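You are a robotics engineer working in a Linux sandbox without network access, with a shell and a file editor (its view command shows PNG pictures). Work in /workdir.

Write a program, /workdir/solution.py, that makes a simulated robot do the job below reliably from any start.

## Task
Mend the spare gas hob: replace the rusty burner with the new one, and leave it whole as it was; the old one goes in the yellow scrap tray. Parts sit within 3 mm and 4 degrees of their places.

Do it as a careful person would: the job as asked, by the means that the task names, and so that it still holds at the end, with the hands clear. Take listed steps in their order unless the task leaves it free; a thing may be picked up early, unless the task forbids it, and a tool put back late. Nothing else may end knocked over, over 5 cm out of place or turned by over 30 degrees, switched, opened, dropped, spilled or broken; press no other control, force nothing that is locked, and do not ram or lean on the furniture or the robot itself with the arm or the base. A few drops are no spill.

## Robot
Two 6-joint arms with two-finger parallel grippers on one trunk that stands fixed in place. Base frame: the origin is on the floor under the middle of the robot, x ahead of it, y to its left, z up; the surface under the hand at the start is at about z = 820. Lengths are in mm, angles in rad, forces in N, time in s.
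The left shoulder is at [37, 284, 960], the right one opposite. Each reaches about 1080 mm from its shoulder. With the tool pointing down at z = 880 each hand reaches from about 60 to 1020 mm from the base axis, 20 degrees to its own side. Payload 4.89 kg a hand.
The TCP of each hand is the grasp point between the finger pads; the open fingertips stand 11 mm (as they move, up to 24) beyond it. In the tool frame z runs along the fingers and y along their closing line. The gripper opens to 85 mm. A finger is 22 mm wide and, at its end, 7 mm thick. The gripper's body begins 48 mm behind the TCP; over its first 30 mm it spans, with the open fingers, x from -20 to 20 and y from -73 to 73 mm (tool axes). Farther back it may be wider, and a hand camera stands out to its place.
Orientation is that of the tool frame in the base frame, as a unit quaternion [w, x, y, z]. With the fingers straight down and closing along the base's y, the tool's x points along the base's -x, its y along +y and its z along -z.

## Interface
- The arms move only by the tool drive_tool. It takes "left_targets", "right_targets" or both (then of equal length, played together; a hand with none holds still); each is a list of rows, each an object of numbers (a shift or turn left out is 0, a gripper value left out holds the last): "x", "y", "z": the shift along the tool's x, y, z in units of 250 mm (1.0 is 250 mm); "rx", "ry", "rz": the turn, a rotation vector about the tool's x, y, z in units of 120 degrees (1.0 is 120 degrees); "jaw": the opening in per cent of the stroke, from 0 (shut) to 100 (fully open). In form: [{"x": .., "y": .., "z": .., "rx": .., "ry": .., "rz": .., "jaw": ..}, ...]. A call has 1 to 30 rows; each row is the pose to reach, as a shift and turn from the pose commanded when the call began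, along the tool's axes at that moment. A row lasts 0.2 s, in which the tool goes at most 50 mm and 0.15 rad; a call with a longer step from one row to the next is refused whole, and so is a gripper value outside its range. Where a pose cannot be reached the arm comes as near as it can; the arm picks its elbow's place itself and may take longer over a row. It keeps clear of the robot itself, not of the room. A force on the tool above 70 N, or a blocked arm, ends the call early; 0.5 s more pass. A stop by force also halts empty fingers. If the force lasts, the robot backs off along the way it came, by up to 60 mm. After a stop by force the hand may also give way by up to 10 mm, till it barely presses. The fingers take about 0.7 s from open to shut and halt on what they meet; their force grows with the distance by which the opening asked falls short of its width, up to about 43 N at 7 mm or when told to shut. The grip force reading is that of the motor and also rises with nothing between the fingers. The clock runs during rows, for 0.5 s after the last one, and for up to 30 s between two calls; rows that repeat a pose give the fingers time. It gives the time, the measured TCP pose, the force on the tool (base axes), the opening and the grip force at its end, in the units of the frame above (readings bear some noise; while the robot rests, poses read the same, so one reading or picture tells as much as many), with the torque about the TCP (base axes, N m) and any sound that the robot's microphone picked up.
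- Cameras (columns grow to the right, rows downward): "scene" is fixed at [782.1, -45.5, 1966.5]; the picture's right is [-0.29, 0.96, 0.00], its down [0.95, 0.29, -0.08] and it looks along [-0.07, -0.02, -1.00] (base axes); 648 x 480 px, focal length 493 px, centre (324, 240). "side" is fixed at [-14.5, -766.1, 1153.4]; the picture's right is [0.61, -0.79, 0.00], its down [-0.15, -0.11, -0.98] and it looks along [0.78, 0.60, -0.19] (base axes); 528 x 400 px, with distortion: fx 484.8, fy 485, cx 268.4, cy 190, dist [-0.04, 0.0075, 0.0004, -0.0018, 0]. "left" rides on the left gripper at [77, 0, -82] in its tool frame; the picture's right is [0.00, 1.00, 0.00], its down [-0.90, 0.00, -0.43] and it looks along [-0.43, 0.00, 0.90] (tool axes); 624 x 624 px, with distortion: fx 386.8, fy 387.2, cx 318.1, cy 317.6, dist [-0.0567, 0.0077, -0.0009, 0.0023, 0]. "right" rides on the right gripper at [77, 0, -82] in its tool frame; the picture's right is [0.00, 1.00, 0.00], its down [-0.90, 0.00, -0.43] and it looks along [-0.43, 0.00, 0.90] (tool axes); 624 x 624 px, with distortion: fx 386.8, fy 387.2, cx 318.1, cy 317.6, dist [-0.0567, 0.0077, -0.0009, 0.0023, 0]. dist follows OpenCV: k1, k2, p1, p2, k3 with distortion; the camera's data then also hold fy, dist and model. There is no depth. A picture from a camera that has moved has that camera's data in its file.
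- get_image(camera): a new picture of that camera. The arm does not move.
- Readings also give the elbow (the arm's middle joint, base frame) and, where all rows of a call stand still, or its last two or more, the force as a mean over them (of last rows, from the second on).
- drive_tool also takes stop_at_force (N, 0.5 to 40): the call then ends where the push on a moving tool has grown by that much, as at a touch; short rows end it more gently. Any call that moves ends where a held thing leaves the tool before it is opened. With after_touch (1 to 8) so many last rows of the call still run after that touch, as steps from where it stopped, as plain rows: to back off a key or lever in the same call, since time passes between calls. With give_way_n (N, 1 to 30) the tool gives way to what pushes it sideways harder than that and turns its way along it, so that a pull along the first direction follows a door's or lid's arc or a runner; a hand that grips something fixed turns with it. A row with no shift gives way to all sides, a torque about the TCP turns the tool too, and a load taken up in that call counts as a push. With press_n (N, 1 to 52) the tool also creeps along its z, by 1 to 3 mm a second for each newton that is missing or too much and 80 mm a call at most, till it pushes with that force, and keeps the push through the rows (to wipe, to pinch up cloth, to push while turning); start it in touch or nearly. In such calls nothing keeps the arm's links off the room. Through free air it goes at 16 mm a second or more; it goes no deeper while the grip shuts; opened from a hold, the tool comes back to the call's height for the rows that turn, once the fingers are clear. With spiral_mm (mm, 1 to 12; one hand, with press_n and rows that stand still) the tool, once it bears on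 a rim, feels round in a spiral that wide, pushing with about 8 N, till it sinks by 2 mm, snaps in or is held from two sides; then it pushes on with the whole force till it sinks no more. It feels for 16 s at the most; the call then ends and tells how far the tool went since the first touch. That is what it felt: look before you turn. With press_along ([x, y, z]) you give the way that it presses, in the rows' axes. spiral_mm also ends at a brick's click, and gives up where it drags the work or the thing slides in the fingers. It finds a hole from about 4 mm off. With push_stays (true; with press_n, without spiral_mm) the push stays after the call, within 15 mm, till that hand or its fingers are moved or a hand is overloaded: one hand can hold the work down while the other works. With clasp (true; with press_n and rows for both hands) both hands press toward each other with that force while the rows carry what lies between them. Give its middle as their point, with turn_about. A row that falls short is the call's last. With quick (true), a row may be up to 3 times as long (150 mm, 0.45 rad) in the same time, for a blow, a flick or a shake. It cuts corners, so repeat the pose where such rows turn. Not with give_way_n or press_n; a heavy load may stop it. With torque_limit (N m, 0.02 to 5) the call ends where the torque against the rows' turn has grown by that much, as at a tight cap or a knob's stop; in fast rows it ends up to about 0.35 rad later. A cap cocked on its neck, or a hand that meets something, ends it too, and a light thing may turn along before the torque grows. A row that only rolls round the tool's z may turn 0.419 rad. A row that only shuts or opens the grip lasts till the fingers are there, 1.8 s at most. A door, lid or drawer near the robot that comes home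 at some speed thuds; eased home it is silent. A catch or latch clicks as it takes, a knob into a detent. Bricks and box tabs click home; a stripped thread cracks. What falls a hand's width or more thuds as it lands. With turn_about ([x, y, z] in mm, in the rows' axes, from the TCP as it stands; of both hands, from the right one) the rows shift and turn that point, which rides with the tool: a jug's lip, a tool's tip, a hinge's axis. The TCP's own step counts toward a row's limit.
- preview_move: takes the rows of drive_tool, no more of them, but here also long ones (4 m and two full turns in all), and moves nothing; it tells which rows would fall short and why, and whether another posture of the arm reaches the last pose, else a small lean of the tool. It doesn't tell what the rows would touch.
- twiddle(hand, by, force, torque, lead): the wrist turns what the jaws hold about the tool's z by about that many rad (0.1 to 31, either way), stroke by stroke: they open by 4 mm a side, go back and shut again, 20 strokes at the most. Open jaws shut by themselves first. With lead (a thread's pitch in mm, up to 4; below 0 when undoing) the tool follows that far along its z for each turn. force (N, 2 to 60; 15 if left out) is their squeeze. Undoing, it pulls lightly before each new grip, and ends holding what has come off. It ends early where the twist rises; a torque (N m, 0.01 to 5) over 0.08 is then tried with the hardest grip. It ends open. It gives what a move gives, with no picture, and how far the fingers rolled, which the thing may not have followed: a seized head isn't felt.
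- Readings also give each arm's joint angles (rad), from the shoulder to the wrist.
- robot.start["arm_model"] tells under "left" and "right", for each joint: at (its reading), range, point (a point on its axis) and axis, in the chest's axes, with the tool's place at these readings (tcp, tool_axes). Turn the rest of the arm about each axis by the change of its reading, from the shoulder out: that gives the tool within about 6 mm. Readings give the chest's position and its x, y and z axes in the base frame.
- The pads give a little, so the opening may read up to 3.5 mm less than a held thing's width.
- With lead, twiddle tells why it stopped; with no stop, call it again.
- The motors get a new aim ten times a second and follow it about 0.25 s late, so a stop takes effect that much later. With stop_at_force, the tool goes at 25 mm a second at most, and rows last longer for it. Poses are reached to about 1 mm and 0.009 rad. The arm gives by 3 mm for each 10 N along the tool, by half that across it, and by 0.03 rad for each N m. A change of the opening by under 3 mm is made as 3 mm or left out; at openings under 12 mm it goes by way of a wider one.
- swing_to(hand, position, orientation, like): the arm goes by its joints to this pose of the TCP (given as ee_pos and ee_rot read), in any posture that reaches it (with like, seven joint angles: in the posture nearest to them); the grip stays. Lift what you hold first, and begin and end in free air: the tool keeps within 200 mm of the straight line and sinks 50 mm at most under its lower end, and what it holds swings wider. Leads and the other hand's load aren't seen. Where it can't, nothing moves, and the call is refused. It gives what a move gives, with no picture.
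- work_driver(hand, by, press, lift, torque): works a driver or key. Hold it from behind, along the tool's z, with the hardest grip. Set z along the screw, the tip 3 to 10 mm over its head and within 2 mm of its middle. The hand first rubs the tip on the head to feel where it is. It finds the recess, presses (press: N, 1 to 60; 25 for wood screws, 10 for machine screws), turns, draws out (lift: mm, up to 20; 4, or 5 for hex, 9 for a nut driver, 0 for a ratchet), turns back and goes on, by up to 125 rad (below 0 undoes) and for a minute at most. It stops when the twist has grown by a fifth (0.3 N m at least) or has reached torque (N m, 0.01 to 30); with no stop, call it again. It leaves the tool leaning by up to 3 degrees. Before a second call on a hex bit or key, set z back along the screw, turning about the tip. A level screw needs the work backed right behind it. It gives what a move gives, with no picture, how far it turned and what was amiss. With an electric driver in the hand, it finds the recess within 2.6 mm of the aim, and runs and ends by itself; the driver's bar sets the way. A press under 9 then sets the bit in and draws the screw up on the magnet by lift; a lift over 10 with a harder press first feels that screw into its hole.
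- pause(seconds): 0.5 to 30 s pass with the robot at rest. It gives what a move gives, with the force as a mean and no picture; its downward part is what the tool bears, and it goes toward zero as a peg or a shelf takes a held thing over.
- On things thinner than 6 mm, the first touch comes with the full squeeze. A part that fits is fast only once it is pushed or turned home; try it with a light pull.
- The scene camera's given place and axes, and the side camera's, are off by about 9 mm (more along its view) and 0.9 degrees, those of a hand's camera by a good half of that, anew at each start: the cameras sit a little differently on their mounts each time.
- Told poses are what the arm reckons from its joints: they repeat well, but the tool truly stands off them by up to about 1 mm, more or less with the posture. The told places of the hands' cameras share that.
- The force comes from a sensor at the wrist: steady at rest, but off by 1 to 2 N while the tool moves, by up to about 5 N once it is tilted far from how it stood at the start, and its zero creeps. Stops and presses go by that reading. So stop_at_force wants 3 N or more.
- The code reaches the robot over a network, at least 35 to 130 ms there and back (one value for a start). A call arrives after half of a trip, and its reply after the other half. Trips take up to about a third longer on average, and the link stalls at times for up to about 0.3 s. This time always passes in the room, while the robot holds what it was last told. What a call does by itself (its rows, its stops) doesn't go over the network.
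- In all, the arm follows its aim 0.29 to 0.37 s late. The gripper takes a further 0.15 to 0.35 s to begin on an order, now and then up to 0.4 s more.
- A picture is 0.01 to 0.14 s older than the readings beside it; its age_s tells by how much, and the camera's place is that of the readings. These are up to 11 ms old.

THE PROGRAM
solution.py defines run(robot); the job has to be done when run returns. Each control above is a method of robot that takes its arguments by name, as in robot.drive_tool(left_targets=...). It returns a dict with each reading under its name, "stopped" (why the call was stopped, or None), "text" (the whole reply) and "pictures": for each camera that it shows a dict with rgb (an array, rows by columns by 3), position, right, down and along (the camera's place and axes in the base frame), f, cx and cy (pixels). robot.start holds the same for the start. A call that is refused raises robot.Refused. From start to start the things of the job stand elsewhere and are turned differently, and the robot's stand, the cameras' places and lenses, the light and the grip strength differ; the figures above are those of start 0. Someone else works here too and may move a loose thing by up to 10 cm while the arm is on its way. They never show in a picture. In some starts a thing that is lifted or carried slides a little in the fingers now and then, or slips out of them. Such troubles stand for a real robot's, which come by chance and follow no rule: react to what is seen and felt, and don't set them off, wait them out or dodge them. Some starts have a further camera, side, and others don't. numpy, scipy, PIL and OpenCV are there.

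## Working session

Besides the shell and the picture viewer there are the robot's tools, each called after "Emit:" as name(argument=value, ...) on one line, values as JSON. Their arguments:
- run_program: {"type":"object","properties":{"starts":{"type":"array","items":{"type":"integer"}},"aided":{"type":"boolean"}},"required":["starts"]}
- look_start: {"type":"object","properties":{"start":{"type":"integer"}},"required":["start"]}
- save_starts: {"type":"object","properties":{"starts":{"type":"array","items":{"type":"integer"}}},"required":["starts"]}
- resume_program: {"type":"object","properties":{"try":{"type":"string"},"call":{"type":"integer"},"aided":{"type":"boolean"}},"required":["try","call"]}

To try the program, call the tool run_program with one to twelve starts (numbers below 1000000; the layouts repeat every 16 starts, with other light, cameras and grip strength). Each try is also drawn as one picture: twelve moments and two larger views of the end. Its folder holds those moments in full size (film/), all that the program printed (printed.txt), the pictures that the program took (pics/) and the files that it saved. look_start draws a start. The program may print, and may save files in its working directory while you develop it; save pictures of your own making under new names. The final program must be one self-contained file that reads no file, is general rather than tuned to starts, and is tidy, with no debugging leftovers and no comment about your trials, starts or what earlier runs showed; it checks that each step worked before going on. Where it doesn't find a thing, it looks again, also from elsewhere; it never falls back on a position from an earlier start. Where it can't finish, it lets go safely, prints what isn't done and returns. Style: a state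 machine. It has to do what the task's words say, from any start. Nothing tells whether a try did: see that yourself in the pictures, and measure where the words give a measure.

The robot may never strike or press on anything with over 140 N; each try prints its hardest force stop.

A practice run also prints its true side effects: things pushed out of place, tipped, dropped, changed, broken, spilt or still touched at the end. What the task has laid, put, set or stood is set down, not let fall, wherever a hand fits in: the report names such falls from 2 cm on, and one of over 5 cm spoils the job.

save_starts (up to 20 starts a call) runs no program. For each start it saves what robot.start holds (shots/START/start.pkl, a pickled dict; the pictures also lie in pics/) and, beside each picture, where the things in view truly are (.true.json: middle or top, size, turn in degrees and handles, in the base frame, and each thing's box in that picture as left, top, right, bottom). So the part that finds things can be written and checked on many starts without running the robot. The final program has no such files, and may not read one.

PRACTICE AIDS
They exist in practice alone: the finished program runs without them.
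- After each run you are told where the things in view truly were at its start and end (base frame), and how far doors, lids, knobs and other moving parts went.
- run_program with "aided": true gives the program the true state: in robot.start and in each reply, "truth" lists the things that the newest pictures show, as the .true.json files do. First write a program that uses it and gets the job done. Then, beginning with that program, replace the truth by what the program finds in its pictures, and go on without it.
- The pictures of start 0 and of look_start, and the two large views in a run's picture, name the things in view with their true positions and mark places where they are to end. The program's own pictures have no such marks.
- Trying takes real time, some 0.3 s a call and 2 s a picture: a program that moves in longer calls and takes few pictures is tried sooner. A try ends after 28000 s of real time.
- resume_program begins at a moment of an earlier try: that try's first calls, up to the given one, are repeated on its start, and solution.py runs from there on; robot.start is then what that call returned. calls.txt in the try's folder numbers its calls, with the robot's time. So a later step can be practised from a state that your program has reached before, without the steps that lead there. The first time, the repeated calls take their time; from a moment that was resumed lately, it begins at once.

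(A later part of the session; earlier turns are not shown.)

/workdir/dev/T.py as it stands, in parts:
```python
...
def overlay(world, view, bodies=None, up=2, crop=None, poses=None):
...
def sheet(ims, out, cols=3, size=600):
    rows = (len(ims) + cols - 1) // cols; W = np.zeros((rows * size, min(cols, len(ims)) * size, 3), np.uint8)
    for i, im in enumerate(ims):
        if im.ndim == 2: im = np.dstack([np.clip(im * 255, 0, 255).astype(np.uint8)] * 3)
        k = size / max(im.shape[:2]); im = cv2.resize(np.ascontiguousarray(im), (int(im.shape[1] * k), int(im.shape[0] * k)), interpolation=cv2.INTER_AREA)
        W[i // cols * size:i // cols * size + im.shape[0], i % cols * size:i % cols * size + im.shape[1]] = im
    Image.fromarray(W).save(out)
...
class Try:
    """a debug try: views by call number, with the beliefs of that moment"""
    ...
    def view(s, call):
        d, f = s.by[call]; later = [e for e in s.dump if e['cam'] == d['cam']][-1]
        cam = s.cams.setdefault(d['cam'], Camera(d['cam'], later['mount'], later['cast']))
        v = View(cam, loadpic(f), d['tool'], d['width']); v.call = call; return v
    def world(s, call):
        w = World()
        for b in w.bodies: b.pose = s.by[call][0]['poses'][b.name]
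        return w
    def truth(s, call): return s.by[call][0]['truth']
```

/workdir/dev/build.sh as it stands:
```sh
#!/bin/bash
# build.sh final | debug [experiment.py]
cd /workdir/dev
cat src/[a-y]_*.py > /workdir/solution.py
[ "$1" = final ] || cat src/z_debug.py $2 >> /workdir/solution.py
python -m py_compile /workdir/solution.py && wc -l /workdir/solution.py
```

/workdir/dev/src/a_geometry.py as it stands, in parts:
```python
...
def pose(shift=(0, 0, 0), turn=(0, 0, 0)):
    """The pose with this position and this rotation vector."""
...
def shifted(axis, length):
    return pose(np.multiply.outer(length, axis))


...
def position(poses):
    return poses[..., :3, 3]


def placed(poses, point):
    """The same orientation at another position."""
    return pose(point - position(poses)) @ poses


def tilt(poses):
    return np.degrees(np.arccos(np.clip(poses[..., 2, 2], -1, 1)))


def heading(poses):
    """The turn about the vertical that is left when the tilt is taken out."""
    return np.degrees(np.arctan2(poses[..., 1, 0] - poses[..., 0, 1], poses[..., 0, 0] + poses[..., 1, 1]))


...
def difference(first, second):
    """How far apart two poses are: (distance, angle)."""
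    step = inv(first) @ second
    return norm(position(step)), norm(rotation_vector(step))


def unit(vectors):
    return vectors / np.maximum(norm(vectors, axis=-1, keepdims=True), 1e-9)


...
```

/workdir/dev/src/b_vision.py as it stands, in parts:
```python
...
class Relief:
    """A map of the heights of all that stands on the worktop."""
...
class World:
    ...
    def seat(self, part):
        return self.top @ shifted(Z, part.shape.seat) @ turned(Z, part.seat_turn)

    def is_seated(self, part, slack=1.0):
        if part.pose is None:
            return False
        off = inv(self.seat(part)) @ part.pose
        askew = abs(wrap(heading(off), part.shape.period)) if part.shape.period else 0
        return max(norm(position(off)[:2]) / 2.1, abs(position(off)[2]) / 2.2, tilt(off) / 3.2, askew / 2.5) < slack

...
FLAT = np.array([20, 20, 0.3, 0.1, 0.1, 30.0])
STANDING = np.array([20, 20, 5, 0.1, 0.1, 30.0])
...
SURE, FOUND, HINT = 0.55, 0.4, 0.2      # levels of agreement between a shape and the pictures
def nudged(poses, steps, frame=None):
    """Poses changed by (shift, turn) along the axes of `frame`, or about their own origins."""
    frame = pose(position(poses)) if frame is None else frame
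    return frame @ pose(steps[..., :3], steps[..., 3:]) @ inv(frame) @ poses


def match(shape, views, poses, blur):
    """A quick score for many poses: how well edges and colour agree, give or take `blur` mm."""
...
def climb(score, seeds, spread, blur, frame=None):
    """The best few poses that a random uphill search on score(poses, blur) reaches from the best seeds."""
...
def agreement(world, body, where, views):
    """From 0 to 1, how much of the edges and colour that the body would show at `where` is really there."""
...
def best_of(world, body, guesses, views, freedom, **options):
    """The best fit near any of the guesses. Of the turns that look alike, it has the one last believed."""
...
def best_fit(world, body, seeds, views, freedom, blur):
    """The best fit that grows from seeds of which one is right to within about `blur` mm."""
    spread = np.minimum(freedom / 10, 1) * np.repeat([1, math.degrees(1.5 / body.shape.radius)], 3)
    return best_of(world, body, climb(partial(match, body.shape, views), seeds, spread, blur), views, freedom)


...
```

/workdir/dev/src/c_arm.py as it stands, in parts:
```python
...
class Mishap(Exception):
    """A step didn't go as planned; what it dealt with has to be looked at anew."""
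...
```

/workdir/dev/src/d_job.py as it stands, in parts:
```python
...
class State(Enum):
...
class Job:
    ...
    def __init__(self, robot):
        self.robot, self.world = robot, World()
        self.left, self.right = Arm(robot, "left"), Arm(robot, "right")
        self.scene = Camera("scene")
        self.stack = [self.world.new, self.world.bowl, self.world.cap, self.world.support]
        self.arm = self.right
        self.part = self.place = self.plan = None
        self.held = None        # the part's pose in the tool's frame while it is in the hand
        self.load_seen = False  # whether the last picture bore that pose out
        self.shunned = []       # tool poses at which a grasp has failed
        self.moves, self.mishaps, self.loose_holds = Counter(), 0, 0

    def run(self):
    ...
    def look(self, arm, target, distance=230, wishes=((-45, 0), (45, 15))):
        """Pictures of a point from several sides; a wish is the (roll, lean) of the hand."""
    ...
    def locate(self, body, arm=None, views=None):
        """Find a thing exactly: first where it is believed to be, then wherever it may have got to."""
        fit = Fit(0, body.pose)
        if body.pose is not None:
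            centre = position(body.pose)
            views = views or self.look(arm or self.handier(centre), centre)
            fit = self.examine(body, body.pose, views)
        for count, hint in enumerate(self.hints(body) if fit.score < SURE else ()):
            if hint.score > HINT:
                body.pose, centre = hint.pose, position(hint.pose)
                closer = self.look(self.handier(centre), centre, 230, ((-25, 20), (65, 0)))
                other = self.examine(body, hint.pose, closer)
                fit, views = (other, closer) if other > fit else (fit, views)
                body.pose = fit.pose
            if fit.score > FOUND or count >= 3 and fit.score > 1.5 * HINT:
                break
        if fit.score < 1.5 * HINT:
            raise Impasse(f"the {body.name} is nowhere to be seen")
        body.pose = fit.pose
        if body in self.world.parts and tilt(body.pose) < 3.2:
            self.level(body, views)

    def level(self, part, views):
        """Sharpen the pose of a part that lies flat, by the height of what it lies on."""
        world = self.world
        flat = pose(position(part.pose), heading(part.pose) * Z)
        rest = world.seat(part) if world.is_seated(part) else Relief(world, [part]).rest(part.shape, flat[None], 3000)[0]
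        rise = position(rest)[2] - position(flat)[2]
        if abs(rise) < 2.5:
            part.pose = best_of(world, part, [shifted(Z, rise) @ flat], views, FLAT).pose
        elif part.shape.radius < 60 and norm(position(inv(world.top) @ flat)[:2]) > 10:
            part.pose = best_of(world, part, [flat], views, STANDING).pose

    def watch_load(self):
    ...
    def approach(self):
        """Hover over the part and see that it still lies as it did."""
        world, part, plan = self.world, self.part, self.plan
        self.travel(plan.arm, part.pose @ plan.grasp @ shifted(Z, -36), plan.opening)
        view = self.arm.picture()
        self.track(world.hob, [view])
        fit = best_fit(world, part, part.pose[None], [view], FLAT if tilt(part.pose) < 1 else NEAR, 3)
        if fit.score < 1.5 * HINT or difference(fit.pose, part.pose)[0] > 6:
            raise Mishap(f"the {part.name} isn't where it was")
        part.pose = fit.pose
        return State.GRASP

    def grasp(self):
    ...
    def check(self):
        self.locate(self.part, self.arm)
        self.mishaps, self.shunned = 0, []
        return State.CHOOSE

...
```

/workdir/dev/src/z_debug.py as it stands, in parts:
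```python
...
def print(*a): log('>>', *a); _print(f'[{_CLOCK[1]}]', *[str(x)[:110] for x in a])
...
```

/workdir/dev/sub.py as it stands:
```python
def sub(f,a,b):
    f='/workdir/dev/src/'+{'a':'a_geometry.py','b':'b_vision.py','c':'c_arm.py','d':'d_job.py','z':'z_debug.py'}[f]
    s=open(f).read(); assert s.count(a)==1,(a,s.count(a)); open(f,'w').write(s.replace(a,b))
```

```bash
cd /workdir/dev; cat > v1.py <<'EOF'
from T import *
ims=[]
t=Try('018_start13'); w=t.world(104); tr=t.truth(104)['flame cap']; w.cap.pose=pose(np.array(tr['centre'])+(0.3,0,0.0))
for c in (101,104):
    v=t.view(c); ims.append(overlay(w,v,[],up=4,crop=(position(w.cap.pose),45))); ims.append(overlay(w,v,[w.cap],up=4,crop=(position(w.cap.pose),45)))
    print(agreement(w,w.cap,w.cap.pose,[v]))
t=Try('018_start7'); w=t.world(112); v=t.view(112); ims.append(overlay(w,v,[],up=1)); ims.append(overlay(w,v,[w.bowl],up=1)); print(agreement(w,w.bowl,w.bowl.pose,[v]))
print(match(w.bowl.shape,[v],np.array([w.bowl.pose,placed(w.bowl.pose,np.array([803.7,-47.9,895.1]))]),0.6))
sheet(ims,'v.png',3,400)
EOF
python v1.py
```

```text
0.5743399366954044
0.5593574292590998
0.5345625145373558
[0.4  0.34]
```

View /workdir/dev/v.png

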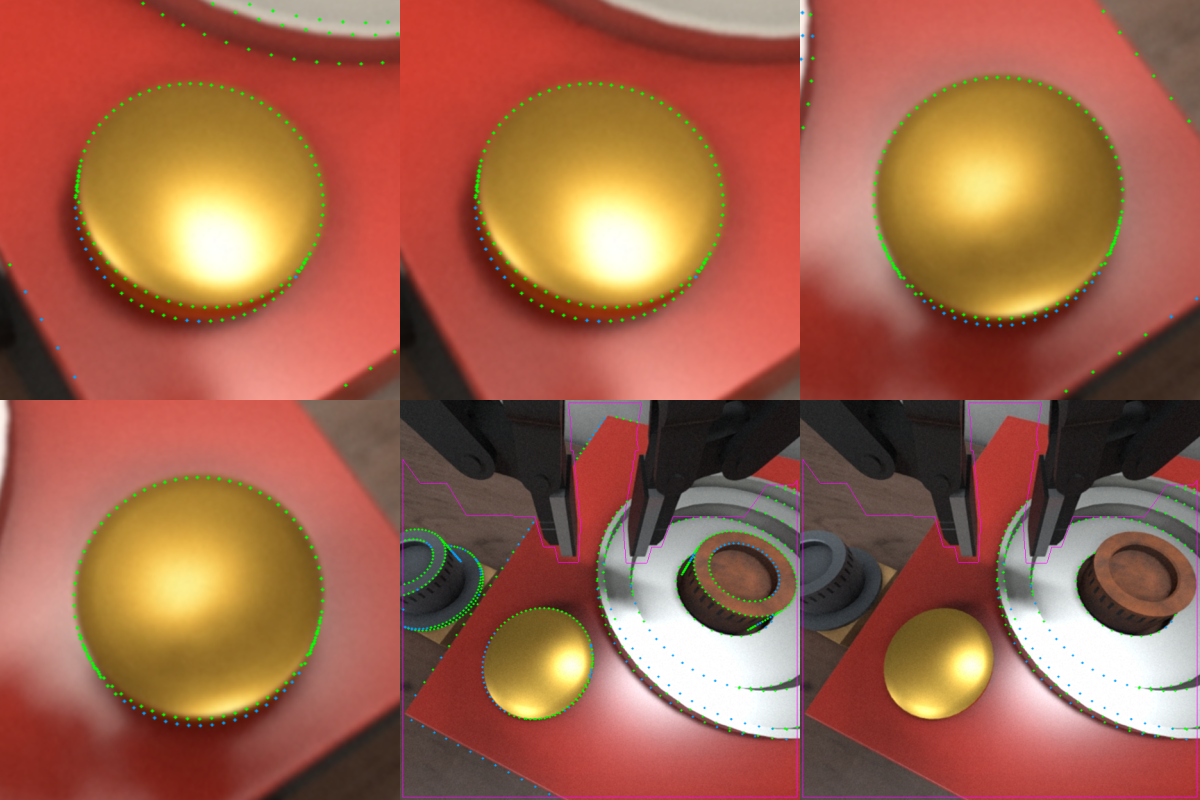

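```bash
cd /workdir/dev; cat > p3.py <<'EOF'
from sub import sub
sub('b', '''    return best_of(world, body, climb(partial(match, body.shape, views), seeds, spread, blur), views, freedom)
''', '''    guesses = list(climb(partial(match, body.shape, views), seeds, spread, blur))
    return best_of(world, body, guesses + list(seeds) * (len(seeds) == 1), views, freedom)
''')
sub('d', '''        if body in self.world.parts and tilt(body.pose) < 3.2:
            self.level(body, views)

    def level(self, part, views):
        """Sharpen the pose of a part that lies flat, by the height of what it lies on."""
        world = self.world
        flat = pose(position(part.pose), heading(part.pose) * Z)
        rest = world.seat(part) if world.is_seated(part) else Relief(world, [part]).rest(part.shape, flat[None], 3000)[0]
        rise = position(rest)[2] - position(flat)[2]
        if abs(rise) < 2.5:
            part.pose = best_of(world, part, [shifted(Z, rise) @ flat], views, FLAT).pose
        elif part.shape.radius < 60 and norm(position(inv(world.top) @ flat)[:2]) > 10:
            part.pose = best_of(world, part, [flat], views, STANDING).pose
''', '''        if body in self.world.parts and not 25 < tilt(body.pose) < 155:
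            self.level(body, fit.score, views)

    def level(self, part, score, views):
        """Pictures tell a slight tilt poorly: a part lies flat on what is under it, unless they speak against that."""
        world = self.world
        axis = part.pose[:3, 2] * np.sign(part.pose[2, 2])
        slope = math.degrees(math.acos(min(axis[2], 1)))
        flat = nudged(part.pose, np.concatenate([0 * X, slope * unit(np.cross(axis, Z))]))
        central = norm(position(inv(world.top) @ flat)[:2]) < 10
        rest = world.seat(part) if central else Relief(world, [part]).rest(part.shape, flat[None], 3000)[0]
        rise = position(rest)[2] - position(flat)[2]
        if abs(rise) < 5:
            fit = best_of(world, part, [shifted(Z, rise) @ flat], views, FLAT)
            if slope < 3.2 and abs(rise) < 2.5 or fit.score > score - (0.01 if central else 0.06):
                part.pose = fit.pose
''')
EOF
python p3.py; grep -n "fit new burne\|located new" ../runs/018*/log.txt | sed 's/  */ /g' | cut -c1-170 | head -30;  awk -F'[][|]' '$2>=262 && $2<=272' ../runs/018_start17/log.txt | sed 's/  */ /g' | cut -c1-170; grep "wooden" ../runs/018*/log.txt | grep -v fit | sed 's/  */ /g' | cut -c1-170
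```

```text
../runs/018_start0/log.txt:5:[4|6s|3] fit new burne n6688 v[4] 0.81 [895. 246.3 836.7] tilt 0.1
../runs/018_start0/log.txt:10:[43|70s|11] fit new burne n1 v[40, 43] 0.73 [884.8 247. 848.5] tilt 0.2
../runs/018_start0/log.txt:11:[43|70s|11] located new burne [884.7 247. 848.7] tilt 0.1 hd 2.0 | err [-0.3 -1. 0.7] ttilt 0 tyaw 206.0
../runs/018_start0/log.txt:85:[178|296s|30] fit new burne n1 v[175, 178] 0.75 [885. 247.1 848.1] tilt 0.2
../runs/018_start0/log.txt:86:[178|296s|30] located new burne [884.8 247.1 848.4] tilt 0.1 hd 2.0 | err [-0.2 -0.9 0.4] ttilt 0 tyaw 206.0
../runs/018_start0/log.txt:89:[182|302s|32] fit new burne n1 v[182] 0.64 [884.9 247.2 848.4] tilt 0.1
../runs/018_start0/log.txt:101:[211|353s|37] fit new burne n1 v[208, 211] 0.76 [800.3 -50.9 880.4] tilt 0.6
../runs/018_start0/log.txt:102:[211|353s|37] located new burne [800.2 -50.9 880.2] tilt 0.1 hd -15.2 | err [ 0.2 -0.9 0.2] ttilt 0 tyaw 189.0
../runs/018_start13/log.txt:5:[3|5s|3] fit new burne n6688 v[3] 0.70 [810.5 151.9 841. ] tilt 0.4
../runs/018_start13/log.txt:10:[42|68s|11] fit new burne n1 v[39, 42] 0.33 [811.7 150.5 838.7] tilt 7.2
../runs/018_start13/log.txt:11:[42|68s|12] fit new burne n1500 v[39, 42] 0.72 [808.2 149.8 854.9] tilt 0.5
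../runs/018_start13/log.txt:12:[42|68s|12] located new burne [808.2 149.8 854.9] tilt 0.5 hd 10.1 | err [ 1.2 -0.2 0.9] ttilt 0 tyaw 4.0
../runs/018_start13/log.txt:69:[135|228s|27] fit new burne n1 v[132, 135] 0.74 [808.5 149.9 854.3] tilt 0.5
../runs/018_start13/log.txt:70:[135|228s|27] located new burne [808.5 149.9 854.3] tilt 0.5 hd 10.1 | err [ 1.5 -0.1 0.3] ttilt 0 tyaw 4.0
../runs/018_start17/log.txt:5:[3|5s|3] fit new burne n6688 v[3] 0.81 [655.6 44.5 848.6] tilt 0.1
../runs/018_start17/log.txt:10:[41|67s|11] fit new burne n1 v[38, 41] 0.77 [640.6 56.6 847.7] tilt 0.4
../runs/018_start17/log.txt:11:[41|67s|11] located new burne [640.5 56.7 848.1] tilt 0.1 hd -33.0 | err [0.5 0.7 0.1] ttilt 0 tyaw 92.0
../runs/018_start17/log.txt:85:[178|299s|36] fit new burne n1 v[175, 178] 0.76 [640.8 56.7 847.8] tilt 0.5
../runs/018_start17/log.txt:86:[178|299s|36] located new burne [640.7 56.8 847.9] tilt 0.1 hd -33.0 | err [ 0.7 0.8 -0.1] ttilt 0 tyaw 92.0
../runs/018_start17/log.txt:89:[183|310s|36] fit new burne n1 v[183] 0.67 [640. 57.2 848. ] tilt 0.1
../runs/018_start17/log.txt:101:[214|362s|41] fit new burne n1 v[211, 214] 0.78 [ 801.5 -149.5 880.2] tilt 0.5
../runs/018_start17/log.txt:102:[214|362s|41] located new burne [ 801.5 -149.5 879.8] tilt 0.1 hd -75.5 | err [ 0.5 0.5 -0.2] ttilt 0 tyaw 49.0
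../runs/018_start18/log.txt:5:[3|5s|3] fit new burne n6688 v[3] 0.83 [715.3 48.8 837.5] tilt 0.0
../runs/018_start18/log.txt:10:[41|68s|11] fit new burne n1 v[38, 41] 0.77 [740.6 52.6 848.9] tilt 0.2
../runs/018_start18/log.txt:11:[41|68s|11] located new burne [740.5 52.6 849.2] tilt 0.1 hd 14.0 | err [-0.5 0.6 1.2] ttilt 0 tyaw 179.0
../runs/018_start18/log.txt:85:[179|308s|31] fit new burne n1 v[176, 179] 0.74 [741.9 53.1 848.8] tilt 0.5
../runs/018_start18/log.txt:86:[179|308s|31] located new burne [741.8 53. 848.9] tilt 0.1 hd 14.0 | err [0.8 1. 0.9] ttilt 0 tyaw 179.0
../runs/018_start18/log.txt:89:[183|315s|32] fit new burne n1 v[183] 0.64 [741.9 53. 848.8] tilt 0.1
../runs/018_start18/log.txt:101:[211|365s|36] fit new burne n1 v[208, 211] 0.76 [ 901.7 -149.1 881. ] tilt 0.4
../runs/018_start18/log.txt:102:[211|365s|36] located new burne [ 901.7 -149. 880.8] tilt 0.1 hd -29.5 | err [0.7 1. 0.8] ttilt 0 tyaw 136.0
[264|451s|55] track gas hob [ 801. -149.5 856.6] tilt 0.1 hd -0.2 | err [-0. 0.5 -0.4] ttilt 0 tyaw 0.0 0.87
[264|451s|55] fit flame cap n1 v[261, 264] 0.66 [ 801.2 -149.3 910.7] tilt 1.0
[264|451s|55] located flame cap [ 801.3 -149.3 910.6] tilt 0.0 hd 0.2 | err [ 0.3 0.7 -0.4] ttilt 0 tyaw 0.0
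[264|451s|55] TASK pan support -> SEAT right cost 0.7 depth 17 open 72 goal [ 0. -0. 20.5] tilt 0 hd -0 [-41. 0. 0. -4.] [ 7. 0. -0. -52.]
[267|457s|55] track gas hob [ 801. -149.5 856.6] tilt 0.1 hd -0.2 | err [-0. 0.5 -0.4] ttilt 0 tyaw 0.0 0.00
[267|457s|55] fit pan suppo n1 v[267] 0.34 [ 659. -662.1 840.5] tilt 0.2
[267|457s|55] hover pan suppo [ 659. -662.1 840.5] tilt 0.2 hd 1.0 | err [-0. 2.9 0.5] ttilt 0 tyaw 0.0
[269|461s|55] feel False [ 0.1 -0.3 -0.1]
../runs/018_start0/log.txt:[43|70s|11] wooden bl [677.7 256.3 833.3] tilt 0.3 hd 0.1 | err [ 1.7 -3.7 1.3] ttilt 0 tyaw 0.0
../runs/018_start13/log.txt:[42|68s|12] wooden block: None
../runs/018_start17/log.txt:[41|67s|11] wooden bl [680. 162.8 832. ] tilt 0.1 hd -0.3 | err [4. 2.8 0. ] ttilt 0 tyaw 0.0
../runs/018_start18/log.txt:[41|68s|11] wooden bl [775.5 158.9 833.1] tilt 0.3 hd -0.5 | err [-0.5 -1.1 1.1] ttilt 0 tyaw 0.0
../runs/018_start6/log.txt:[42|67s|11] wooden bl [676.5 259.6 833. ] tilt 0.2 hd -0.0 | err [ 0.5 -0.4 1. ] ttilt 0 tyaw 0.0
../runs/018_start7/log.txt:[42|69s|11] wooden block: None
```

```bash
cd /workdir/dev; cat > p4.py <<'EOF'
from sub import sub
sub('d', '''        """Hover over the part and see that it still lies as it did."""''', '''        """Hover over the part and see that it still lies as it did. A poor picture yields to a second good look."""''')
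sub('d', '''        if fit.score < 1.5 * HINT or difference(fit.pose, part.pose)[0] > 6:
            raise Mishap(f"the {part.name} isn't where it was")
        part.pose = fit.pose
        return State.GRASP
''', '''        if fit.score > 1.5 * HINT and difference(fit.pose, part.pose)[0] < 6:
            part.pose = fit.pose
        elif fit.score > SURE or not any(difference(part.pose, where)[0] < 3 for where in self.doubted):
            self.doubted.append(part.pose)
            raise Mishap(f"the {part.name} isn't seen where it was")
        return State.GRASP
''')
sub('d', '''        self.shunned = []       # tool poses at which a grasp has failed
''', '''        self.shunned = []       # tool poses at which a grasp has failed
        self.doubted = []       # poses of the part that the last look before a grasp didn't bear out
''')
sub('d', 'self.mishaps, self.shunned = 0, []', 'self.mishaps, self.shunned, self.doubted = 0, [], []')
EOF
python p4.py; ./build.sh debug
```

```text
1647 /workdir/solution.py
```

Emit:
run_program(starts=[13,26,27,28,29,30,31,33], aided=true)

```text
start 13: the program ran to its end; ended at 574 s after 345 calls; force stops 0; side effects: none; picture: runs/019_start13/film.png
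truly, at the start (base frame, mm): new burner middle [807.0, 150.0, 854.0], turned -86.0 degrees; drip bowl middle [801.0, -50.0, 895.0], turned -90.0 degrees; flame cap middle [801.0, -50.0, 911.0], turned -90.0 degrees; pan support middle [801.0, -50.0, 915.0], turned -90.0 degrees; rusty burner middle [801.0, -50.0, 880.0], turned -90.0 degrees; yellow scrap tray top [691.0, -360.0, 824.0], turned -90.0 degrees; spare hob knob middle [652.0, -120.0, 860.0], turned to 0.0 degrees (shut 0.0, open 90.0); scrap tray middle [691.0, -360.0, 835.0], turned -90.0 degrees; wooden block middle [807.0, 150.0, 832.0], turned -86.0 degrees; spare gas hob middle [801.0, -50.0, 857.0], turned -90.0 degrees
truly, at the end (base frame, mm): new burner middle [801.0, -51.0, 880.0], turned -69.0 degrees; drip bowl middle [801.0, -50.0, 895.0], turned -89.0 degrees; flame cap middle [801.0, -50.0, 911.0], turned -90.0 degrees; pan support middle [801.0, -50.0, 915.0], turned -90.0 degrees; rusty burner middle [690.0, -360.0, 852.0], turned -90.0 degrees; yellow scrap tray top [691.0, -360.0, 824.0], turned -90.0 degrees; scrap tray middle [691.0, -360.0, 835.0], turned -90.0 degrees; spare hob knob middle [652.0, -120.0, 860.0], turned to 0.0 degrees (shut 0.0, open 90.0)
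truly, parts that move: spare hob knob turns from 0 (shut) to 90 (open) degrees: 0 at the start, 0 to 0 on the way, 0 at the end; top left dish cupboard drawer slides from 0 (shut) to 308 (open) mm: 0 at the start, 0 to 0 on the way, 0 at the end; top right dish cupboard drawer slides from 0 (shut) to 308 (open) mm: 0 at the start, 0 to 0 on the way, 0 at the end; right dish cupboard door turns from 0 (shut) to 108 (open) degrees: 0 at the start, 0 to 0 on the way, 0 at the end
[225] carry: stopped in row 6 (left hand): the held thing left the tool; the commanded pose is now the measured one
[345] The hob is whole again with the new burner, and the rusty one is in the scrap tray.
moves 9 cpu 57

start 26: the program ran to its end; ended at 532 s after 319 calls; force stops 0; side effects: none; picture: runs/019_start26/film.png
truly, at the start (base frame, mm): new burner middle [807.0, 180.0, 848.0], turned -174.0 degrees; drip bowl middle [801.0, -50.0, 895.0], turned -90.0 degrees; flame cap middle [801.0, -50.0, 911.0], turned -90.0 degrees; pan support middle [801.0, -50.0, 915.0], turned -90.0 degrees; rusty burner middle [801.0, -50.0, 880.0], turned -90.0 degrees; yellow scrap tray top [691.0, -360.0, 824.0], turned -90.0 degrees; spare hob knob middle [652.0, -120.0, 860.0], turned to 0.0 degrees (shut 0.0, open 90.0); wooden block middle [676.0, 260.0, 832.0], turned -90.0 degrees; scrap tray middle [691.0, -360.0, 835.0], turned -90.0 degrees; spare gas hob middle [801.0, -50.0, 857.0], turned -90.0 degrees; gas hob leaflet middle [885.0, -453.0, 953.0], turned -86.0 degrees
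truly, at the end (base frame, mm): new burner middle [801.0, -50.0, 880.0], turned 174.0 degrees; drip bowl middle [801.0, -50.0, 895.0], turned -90.0 degrees; flame cap middle [801.0, -50.0, 911.0], turned -90.0 degrees; pan support middle [800.0, -50.0, 915.0], turned -90.0 degrees; rusty burner middle [690.0, -359.0, 852.0], turned -90.0 degrees; yellow scrap tray top [691.0, -360.0, 824.0], turned -90.0 degrees; scrap tray middle [691.0, -360.0, 835.0], turned -90.0 degrees; wooden block middle [676.0, 260.0, 832.0], turned -90.0 degrees; spare hob knob middle [652.0, -120.0, 860.0], turned to 0.0 degrees (shut 0.0, open 90.0)
truly, parts that move: spare hob knob turns from 0 (shut) to 90 (open) degrees: 0 at the start, 0 to 0 on the way, 0 at the end; top left dish cupboard drawer slides from 0 (shut) to 308 (open) mm: 0 at the start, 0 to 0 on the way, 0 at the end; top right dish cupboard drawer slides from 0 (shut) to 308 (open) mm: 0 at the start, 0 to 0 on the way, 0 at the end; right dish cupboard door turns from 0 (shut) to 108 (open) degrees: 0 at the start, 0 to 0 on the way, 0 at the end
[319] The hob is whole again with the new burner, and the rusty one is in the scrap tray.
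moves 8 cpu 54

start 27: the program ran to its end; ended at 558 s after 325 calls; force stops 0; side effects: none; picture: runs/019_start27/film.png
truly, at the start (base frame, mm): new burner middle [829.0, 200.0, 848.0], turned -105.0 degrees; drip bowl middle [801.0, -50.0, 895.0], turned -90.0 degrees; flame cap middle [801.0, -50.0, 911.0], turned -90.0 degrees; pan support middle [801.0, -50.0, 915.0], turned -90.0 degrees; rusty burner middle [801.0, -50.0, 880.0], turned -90.0 degrees; yellow scrap tray top [691.0, -360.0, 824.0], turned -90.0 degrees; spare hob knob middle [652.0, -120.0, 860.0], turned to 0.0 degrees (shut 0.0, open 90.0); wooden block middle [676.0, 260.0, 832.0], turned -90.0 degrees; scrap tray middle [691.0, -360.0, 835.0], turned -90.0 degrees; spare gas hob middle [801.0, -50.0, 857.0], turned -90.0 degrees
truly, at the end (base frame, mm): new burner middle [801.0, -50.0, 880.0], turned -111.0 degrees; drip bowl middle [801.0, -50.0, 895.0], turned -93.0 degrees; flame cap middle [801.0, -50.0, 911.0], turned -91.0 degrees; pan support middle [801.0, -50.0, 915.0], turned -90.0 degrees; rusty burner middle [691.0, -360.0, 852.0], turned -90.0 degrees; yellow scrap tray top [691.0, -360.0, 824.0], turned -90.0 degrees; scrap tray middle [691.0, -360.0, 835.0], turned -90.0 degrees; wooden block middle [676.0, 260.0, 832.0], turned -90.0 degrees; spare hob knob middle [652.0, -120.0, 860.0], turned to 0.0 degrees (shut 0.0, open 90.0)
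truly, parts that move: spare hob knob turns from 0 (shut) to 90 (open) degrees: 0 at the start, 0 to 0 on the way, 0 at the end; top left dish cupboard drawer slides from 0 (shut) to 308 (open) mm: 0 at the start, 0 to 0 on the way, 0 at the end; top right dish cupboard drawer slides from 0 (shut) to 308 (open) mm: 0 at the start, 0 to 0 on the way, 0 at the end; right dish cupboard door turns from 0 (shut) to 108 (open) degrees: 0 at the start, 0 to 0 on the way, 0 at the end
[325] The hob is whole again with the new burner, and the rusty one is in the scrap tray.
moves 8 cpu 53

start 28: the program ran to its end; ended at 573 s after 333 calls; force stops 0; side effects: none; picture: runs/019_start28/film.png
truly, at the start (base frame, mm): new burner middle [921.0, 82.0, 848.0], turned -104.0 degrees; drip bowl middle [801.0, -150.0, 895.0], turned -90.0 degrees; flame cap middle [801.0, -150.0, 911.0], turned -90.0 degrees; pan support middle [801.0, -150.0, 915.0], turned -90.0 degrees; rusty burner middle [801.0, -150.0, 880.0], turned -90.0 degrees; yellow scrap tray top [691.0, -460.0, 824.0], turned -90.0 degrees; wooden block middle [676.0, 160.0, 832.0], turned -90.0 degrees; spare hob knob middle [652.0, -220.0, 860.0], turned to 0.0 degrees (shut 0.0, open 90.0); scrap tray middle [691.0, -460.0, 835.0], turned -90.0 degrees
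truly, at the end (base frame, mm): new burner middle [801.0, -150.0, 880.0], turned -127.0 degrees; drip bowl middle [801.0, -149.0, 895.0], turned -45.0 degrees; flame cap middle [800.0, -150.0, 911.0], turned -91.0 degrees; pan support middle [800.0, -151.0, 915.0], turned -90.0 degrees; rusty burner middle [691.0, -460.0, 852.0], turned -91.0 degrees; yellow scrap tray top [691.0, -460.0, 824.0], turned -90.0 degrees; spare hob knob middle [652.0, -220.0, 860.0], turned to 0.0 degrees (shut 0.0, open 90.0); scrap tray middle [691.0, -460.0, 835.0], turned -90.0 degrees; wooden block middle [676.0, 160.0, 832.0], turned -90.0 degrees
truly, parts that move: spare hob knob turns from 0 (shut) to 90 (open) degrees: 0 at the start, 0 to 0 on the way, 0 at the end; top left dish cupboard drawer slides from 0 (shut) to 308 (open) mm: 0 at the start, 0 to 0 on the way, 0 at the end; top right dish cupboard drawer slides from 0 (shut) to 308 (open) mm: 0 at the start, 0 to 0 on the way, 0 at the end; right dish cupboard door turns from 0 (shut) to 108 (open) degrees: 0 at the start, 0 to 0 on the way, 0 at the end
[333] The hob is whole again with the new burner, and the rusty one is in the scrap tray.
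moves 8 cpu 65

start 29: the program ran to its end; ended at 839 s after 502 calls; force stops 1, the hardest at 83 N; side effects: none; picture: runs/019_start29/film.png
truly, at the start (base frame, mm): new burner middle [807.0, 150.0, 854.0], turned -86.0 degrees; drip bowl middle [801.0, -50.0, 895.0], turned -90.0 degrees; flame cap middle [801.0, -50.0, 911.0], turned -90.0 degrees; pan support middle [801.0, -50.0, 915.0], turned -90.0 degrees; rusty burner middle [801.0, -50.0, 880.0], turned -90.0 degrees; yellow scrap tray top [691.0, -360.0, 824.0], turned -90.0 degrees; spare hob knob middle [652.0, -120.0, 860.0], turned to 0.0 degrees (shut 0.0, open 90.0); scrap tray middle [691.0, -360.0, 835.0], turned -90.0 degrees; wooden block middle [807.0, 150.0, 832.0], turned -86.0 degrees; gas hob leaflet middle [880.0, -470.0, 953.0], turned -90.0 degrees; spare gas hob middle [801.0, -50.0, 857.0], turned -90.0 degrees
truly, at the end (base frame, mm): new burner middle [801.0, -50.0, 880.0], turned -165.0 degrees; drip bowl middle [801.0, -50.0, 895.0], turned -93.0 degrees; flame cap middle [801.0, -50.0, 911.0], turned -90.0 degrees; pan support middle [801.0, -50.0, 915.0], turned 0.0 degrees; rusty burner middle [691.0, -360.0, 852.0], turned -90.0 degrees; yellow scrap tray top [691.0, -360.0, 824.0], turned -90.0 degrees; scrap tray middle [691.0, -360.0, 835.0], turned -90.0 degrees; spare hob knob middle [652.0, -120.0, 860.0], turned to 0.0 degrees (shut 0.0, open 90.0)
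truly, parts that move: spare hob knob turns from 0 (shut) to 90 (open) degrees: 0 at the start, 0 to 0 on the way, 0 at the end; top left dish cupboard drawer slides from 0 (shut) to 308 (open) mm: 0 at the start, 0 to 0 on the way, 0 at the end; top right dish cupboard drawer slides from 0 (shut) to 308 (open) mm: 0 at the start, 0 to 0 on the way, 0 at the end; right dish cupboard door turns from 0 (shut) to 108 (open) degrees: 0 at the start, 0 to 0 on the way, 0 at the end
[65] carry: stopped in row 13 (right hand): the held thing left the tool; the commanded pose is now the measured on
[113] set_down: stopped in row 5 (right hand): the held thing left the tool; the commanded pose is now the measured 
[153] carry: stopped in row 10 (right hand): the force on the tool passed its limit at 83 N (the readings are from a
[182] carry: stopped in row 7 (right hand): the held thing left the tool; the commanded pose is now the measured one
[380] carry: stopped in row 8 (right hand): the held thing left the tool; the commanded pose is now the measured one
[502] The hob is whole again with the new burner, and the rusty one is in the scrap tray.
moves 13 cpu 97

start 30: the program ran to its end; ended at 574 s after 324 calls; force stops 0; side effects: none; picture: runs/019_start30/film.png
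truly, at the start (base frame, mm): new burner middle [855.0, 215.0, 848.0], turned 160.0 degrees; drip bowl middle [801.0, -50.0, 895.0], turned -90.0 degrees; flame cap middle [801.0, -50.0, 911.0], turned -90.0 degrees; pan support middle [801.0, -50.0, 915.0], turned -90.0 degrees; rusty burner middle [801.0, -50.0, 880.0], turned -90.0 degrees; yellow scrap tray top [691.0, -360.0, 824.0], turned -90.0 degrees; wooden block middle [676.0, 260.0, 832.0], turned -90.0 degrees; spare hob knob middle [652.0, -120.0, 860.0], turned to 0.0 degrees (shut 0.0, open 90.0); scrap tray middle [691.0, -360.0, 835.0], turned -90.0 degrees; spare gas hob middle [801.0, -50.0, 857.0], turned -90.0 degrees; gas hob leaflet middle [883.0, -427.0, 953.0], turned -89.0 degrees
truly, at the end (base frame, mm): new burner middle [801.0, -50.0, 880.0], turned 155.0 degrees; drip bowl middle [801.0, -50.0, 895.0], turned -90.0 degrees; flame cap middle [800.0, -50.0, 911.0], turned -90.0 degrees; pan support middle [801.0, -50.0, 915.0], turned -90.0 degrees; rusty burner middle [691.0, -359.0, 852.0], turned -89.0 degrees; yellow scrap tray top [691.0, -360.0, 824.0], turned -90.0 degrees; scrap tray middle [691.0, -360.0, 835.0], turned -90.0 degrees; wooden block middle [676.0, 260.0, 832.0], turned -90.0 degrees; spare hob knob middle [652.0, -120.0, 860.0], turned to 0.0 degrees (shut 0.0, open 90.0)
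truly, parts that move: spare hob knob turns from 0 (shut) to 90 (open) degrees: 0 at the start, 0 to 0 on the way, 0 at the end; top left dish cupboard drawer slides from 0 (shut) to 308 (open) mm: 0 at the start, 0 to 0 on the way, 0 at the end; top right dish cupboard drawer slides from 0 (shut) to 308 (open) mm: 0 at the start, 0 to 0 on the way, 0 at the end; right dish cupboard door turns from 0 (shut) to 108 (open) degrees: 0 at the start, 0 to 0 on the way, 0 at the end
[324] The hob is whole again with the new burner, and the rusty one is in the scrap tray.
moves 8 cpu 55

start 31: the program ran to its end; ended at 551 s after 332 calls; force stops 0; side effects: none; picture: runs/019_start31/film.png
truly, at the start (base frame, mm): new burner middle [914.0, 187.0, 848.0], turned -137.0 degrees; drip bowl middle [851.0, -100.0, 895.0], turned -90.0 degrees; flame cap middle [851.0, -100.0, 911.0], turned -90.0 degrees; pan support middle [851.0, -100.0, 915.0], turned -90.0 degrees; rusty burner middle [851.0, -100.0, 880.0], turned -90.0 degrees; yellow scrap tray top [741.0, -410.0, 824.0], turned -90.0 degrees; scrap tray middle [741.0, -410.0, 835.0], turned -90.0 degrees; wooden block middle [726.0, 210.0, 832.0], turned -90.0 degrees; spare hob knob middle [702.0, -170.0, 860.0], turned to 0.0 degrees (shut 0.0, open 90.0); gas hob leaflet middle [926.0, -492.0, 953.0], turned -92.0 degrees
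truly, at the end (base frame, mm): new burner middle [851.0, -100.0, 880.0], turned -164.0 degrees; drip bowl middle [850.0, -99.0, 895.0], turned -91.0 degrees; flame cap middle [851.0, -100.0, 911.0], turned -91.0 degrees; pan support middle [851.0, -100.0, 915.0], turned 0.0 degrees; rusty burner middle [741.0, -410.0, 852.0], turned -90.0 degrees; yellow scrap tray top [741.0, -410.0, 824.0], turned -90.0 degrees; scrap tray middle [741.0, -410.0, 835.0], turned -90.0 degrees; spare hob knob middle [702.0, -170.0, 860.0], turned to 0.0 degrees (shut 0.0, open 90.0)
truly, parts that move: spare hob knob turns from 0 (shut) to 90 (open) degrees: 0 at the start, 0 to 0 on the way, 0 at the end; top left dish cupboard drawer slides from 0 (shut) to 308 (open) mm: 0 at the start, 0 to 0 on the way, 0 at the end; top right dish cupboard drawer slides from 0 (shut) to 308 (open) mm: 0 at the start, 0 to 0 on the way, 0 at the end
[332] The hob is whole again with the new burner, and the rusty one is in the scrap tray.
moves 8 cpu 64

start 33: the program ran to its end; ended at 597 s after 353 calls; force stops 0; side effects: none; picture: runs/019_start33/film.png
truly, at the start (base frame, mm): new burner middle [640.0, 56.0, 848.0], turned 2.0 degrees; drip bowl middle [801.0, -150.0, 895.0], turned -90.0 degrees; flame cap middle [801.0, -150.0, 911.0], turned -90.0 degrees; pan support middle [801.0, -150.0, 915.0], turned -90.0 degrees; rusty burner middle [801.0, -150.0, 880.0], turned -90.0 degrees; yellow scrap tray top [691.0, -460.0, 824.0], turned -90.0 degrees; spare hob knob middle [652.0, -220.0, 860.0], turned to 0.0 degrees (shut 0.0, open 90.0); scrap tray middle [691.0, -460.0, 835.0], turned -90.0 degrees; wooden block middle [676.0, 160.0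, 832.0], turned -90.0 degrees; spare gas hob middle [801.0, -150.0, 857.0], turned -90.0 degrees
truly, at the end (base frame, mm): new burner middle [801.0, -150.0, 880.0], turned 14.0 degrees; drip bowl middle [801.0, -150.0, 895.0], turned -91.0 degrees; flame cap middle [802.0, -150.0, 911.0], turned -86.0 degrees; pan support middle [801.0, -150.0, 915.0], turned -90.0 degrees; rusty burner middle [691.0, -460.0, 852.0], turned -90.0 degrees; yellow scrap tray top [691.0, -460.0, 824.0], turned -90.0 degrees; spare hob knob middle [652.0, -220.0, 860.0], turned to 0.0 degrees (shut 0.0, open 90.0); scrap tray middle [691.0, -460.0, 835.0], turned -90.0 degrees; wooden block middle [676.0, 160.0, 832.0], turned -90.0 degrees
truly, parts that move: spare hob knob turns from 0 (shut) to 90 (open) degrees: 0 at the start, 0 to 0 on the way, 0 at the end; top left dish cupboard drawer slides from 0 (shut) to 308 (open) mm: 0 at the start, 0 to 0 on the way, 0 at the end; top right dish cupboard drawer slides from 0 (shut) to 308 (open) mm: 0 at the start, 0 to 0 on the way, 0 at the end; right dish cupboard door turns from 0 (shut) to 108 (open) degrees: 0 at the start, 0 to 0 on the way, 0 at the end
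[353] The hob is whole again with the new burner, and the rusty one is in the scrap tray.
moves 8 cpu 77
```

```bash
cd /workdir/dev; python sm.py 019 | grep -v "^==.*start29" | awk '/^==/{p=1} p' | grep -v xxx | awk '{print}' | head -70; 
```

```text
== 019_start13 pan>Ar flame>Ar drip>Ar rusty>Tr new>Sl drip>Sl drip>Sr flame>Sr pan>Sr
[42|67s|10] fit new burne n1 v[39, 42] 0.35 [810.1 150.5 845.4] tilt 1.1
[119|196s|22] load drip bowl [802.2 -50.9 926.6] tilt 3.1 hd -0.0 | err [ 1.2 0.1 -0.4] ttilt 3 tyaw 0.0 slid [-1.1 0.9 0.4] [3.1 0.3 0. ] w 4.4 0.53
[192|318s|32] load new burne [848.3 43.5 930.1] tilt 0.9 hd 21.1 | err [ 1.3 -0.5 0.1] ttilt 1 tyaw 12.0 slid [0.3 0.8 7.2] [-0.1 0.3 0. ] w 57.3 0.54
[223|368s|35] load drip bowl [703.7 38.7 910.9] tilt 3.3 hd -0.1 | err [ 0.7 -0.3 -0.1] ttilt 3 tyaw 2.0 slid [-2. -0.8 1.4] [-3.3 0.1 0. ] w 4.4 0.62
[225|372s|36] >> carry: stopped in row 6 (left hand): the held thing left the tool; the commanded pose is now the measured one
[233|384s|36] fit drip bowl n1 v[230, 233] 0.15 [743.2 2.9 912.3] tilt 3.1
[250|414s|40] load drip bowl [721.4 28.8 920.6] tilt 3.6 hd -0.3 | err [ 0.4 -0.2 -0.4] ttilt 4 tyaw 1.0 slid [-1.5 -1.9 1.4] [-4.2 -0.2 0. ] w 4.4 0.56
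[254|420s|40] load drip bowl [801.6 -49.9 933.9] tilt 0.1 hd -0.2 | err [ 0.6 0.1 -0.1] ttilt 0 tyaw 1.0 slid [-1.5 -1.7 1.4] [-4.5 -0.1 -0. ] w 4.4 0.55
== 019_start26 pan>Ar flame>Ar drip>Ar rusty>Tr new>Sl drip>Sl flame>Sr pan>Sr
[197|323s|32] load new burne [846. 69.1 930.1] tilt 0.4 hd 6.7 | err [-0. 1.1 -0.9] ttilt 0 tyaw -90.0 slid [0.9 0.4 5.9] [-0.3 0. 0. ] w 57.1 0.62
== 019_start27 pan>Ar flame>Ar drip>Ar rusty>Tr new>Sl drip>Sl flame>Sr pan>Sr
== 019_start28 pan>Ar flame>Ar drip>Ar rusty>Tr new>Sl drip>Sl flame>Sr pan>Sr
[65|109s|14] >> carry: stopped in row 13 (right hand): the held thing left the tool; the commanded pose is now the measured one
[74|122s|14] fit pan suppo n1 v[71, 74] 0.04 [ 815.2 -530.1 840.1] tilt 5.1
[109|177s|20] load pan suppo [ 808.5 -527. 871.6] tilt 44.9 hd 1.0 | err [ 20.5 -14. -23.4] ttilt 38 tyaw 17.0 slid [-3.5 1.3 3.4] [ 0.2 45.3 -0.9] w 52.4 0.20
[113|183s|20] >> set_down: stopped in row 5 (right hand): the held thing left the tool; the commanded pose is now the measured one
[122|196s|21] fit pan suppo n1 v[119, 122] 0.03 [ 812.4 -525.5 904.3] tilt 48.0
[136|220s|26] located pan suppo [ 750.3 -476.6 856.6] tilt 9.8 hd -43.6 | err [-0.7 0.4 -0.4] ttilt 10 tyaw 47.0
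[145|233s|27] hover pan suppo [ 750.6 -476.4 856.7] tilt 9.7 hd -43.6 | err [-0.4 0.6 -0.3] ttilt 10 tyaw 47.0
[153|247s|28] >> carry: stopped in row 10 (right hand): the force on the tool passed its limit at 83 N (the readings are from after the stop); the commanded pose is now the me
[155|250s|28] feel True [-0.3 0.6 72.5]
[164|264s|28] fit pan suppo n1 v[161, 164] 0.06 [ 786.1 -497.9 879.9] tilt 2.3
[164|264s|29] located pan suppo [ 760.6 -500.5 855.7] tilt 9.2 hd -28.1 | err [-0.4 0.5 -0.3] ttilt 9 tyaw 62.0
[173|277s|29] hover pan suppo [ 760.5 -500.8 855.6] tilt 9.4 hd -28.2 | err [-0.5 0.2 -0.4] ttilt 9 tyaw 62.0
[182|291s|30] >> carry: stopped in row 7 (right hand): the held thing left the tool; the commanded pose is now the measured one
[190|303s|30] fit pan suppo n1 v[187, 190] 0.03 [ 768.4 -558.2 845.8] tilt 4.5
[380|625s|60] >> carry: stopped in row 8 (right hand): the held thing left the tool; the commanded pose is now the measured one
[388|637s|61] fit flame cap n1 v[385, 388] 0.29 [758.2 -85. 906.9] tilt 6.3
[388|637s|61] located flame cap [760.2 -84.4 902. ] tilt 30.1 hd 0.1 | err [ 0.2 0.6 -0. ] ttilt 30 tyaw 4.0
[399|671s|80] hover flame cap [760.4 -84.4 901.3] tilt 30.0 hd 0.2 | err [ 0.4 0.6 -0.7] ttilt 30 tyaw 4.0
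[412|692s|81] feel True [ 0.5 -0.2 13.8]
== 019_start30 pan>Ar flame>Ar drip>Ar rusty>Tr new>Sl drip>Sl flame>Sr pan>Sr
[228|398s|37] load drip bowl [798.4 -48.9 924.2] tilt 4.2 hd 0.2 | err [-0.6 0.1 -0.8] ttilt 4 tyaw 0.0 slid [ 1.2 -2.3 2.1] [-6.8 -0.1 0. ] w 4.4 0.62
== 019_start31 pan>Ar flame>Ar drip>Ar rusty>Tr new>Sl drip>Sr flame>Sr pan>Sr
[116|191s|25] load drip bowl [851.7 -98.1 925.8] tilt 3.4 hd 0.1 | err [ 0.7 -0.1 -1.2] ttilt 3 tyaw 0.0 slid [-0.7 -1.1 0.1] [-3.2 0.1 0. ] w 4.3 0.51
[122|201s|26] feel True [ 0.7 0.7 10.2]
[198|323s|37] load new burne [881. -30.7 922.8] tilt 1.7 hd -38.2 | err [ 0. 1.3 -1.2] ttilt 2 tyaw -68.0 slid [ 2.9 0.6 18.3] [-1.6 0.3 0.4] w 57.1 0.58
== 019_start33 pan>Ar flame>Ar drip>Ar rusty>Tr new>Sr drip>Sr flame>Sr pan>Sr
[314|528s|63] fit pan suppo n1 v[311, 314] 0.54 [ 801.6 -151.1 914.9] tilt 0.3
[331|556s|68] fit pan suppo n1 v[325, 328, 331] 0.54 [ 801.5 -151. 915. ] tilt 0.2
```

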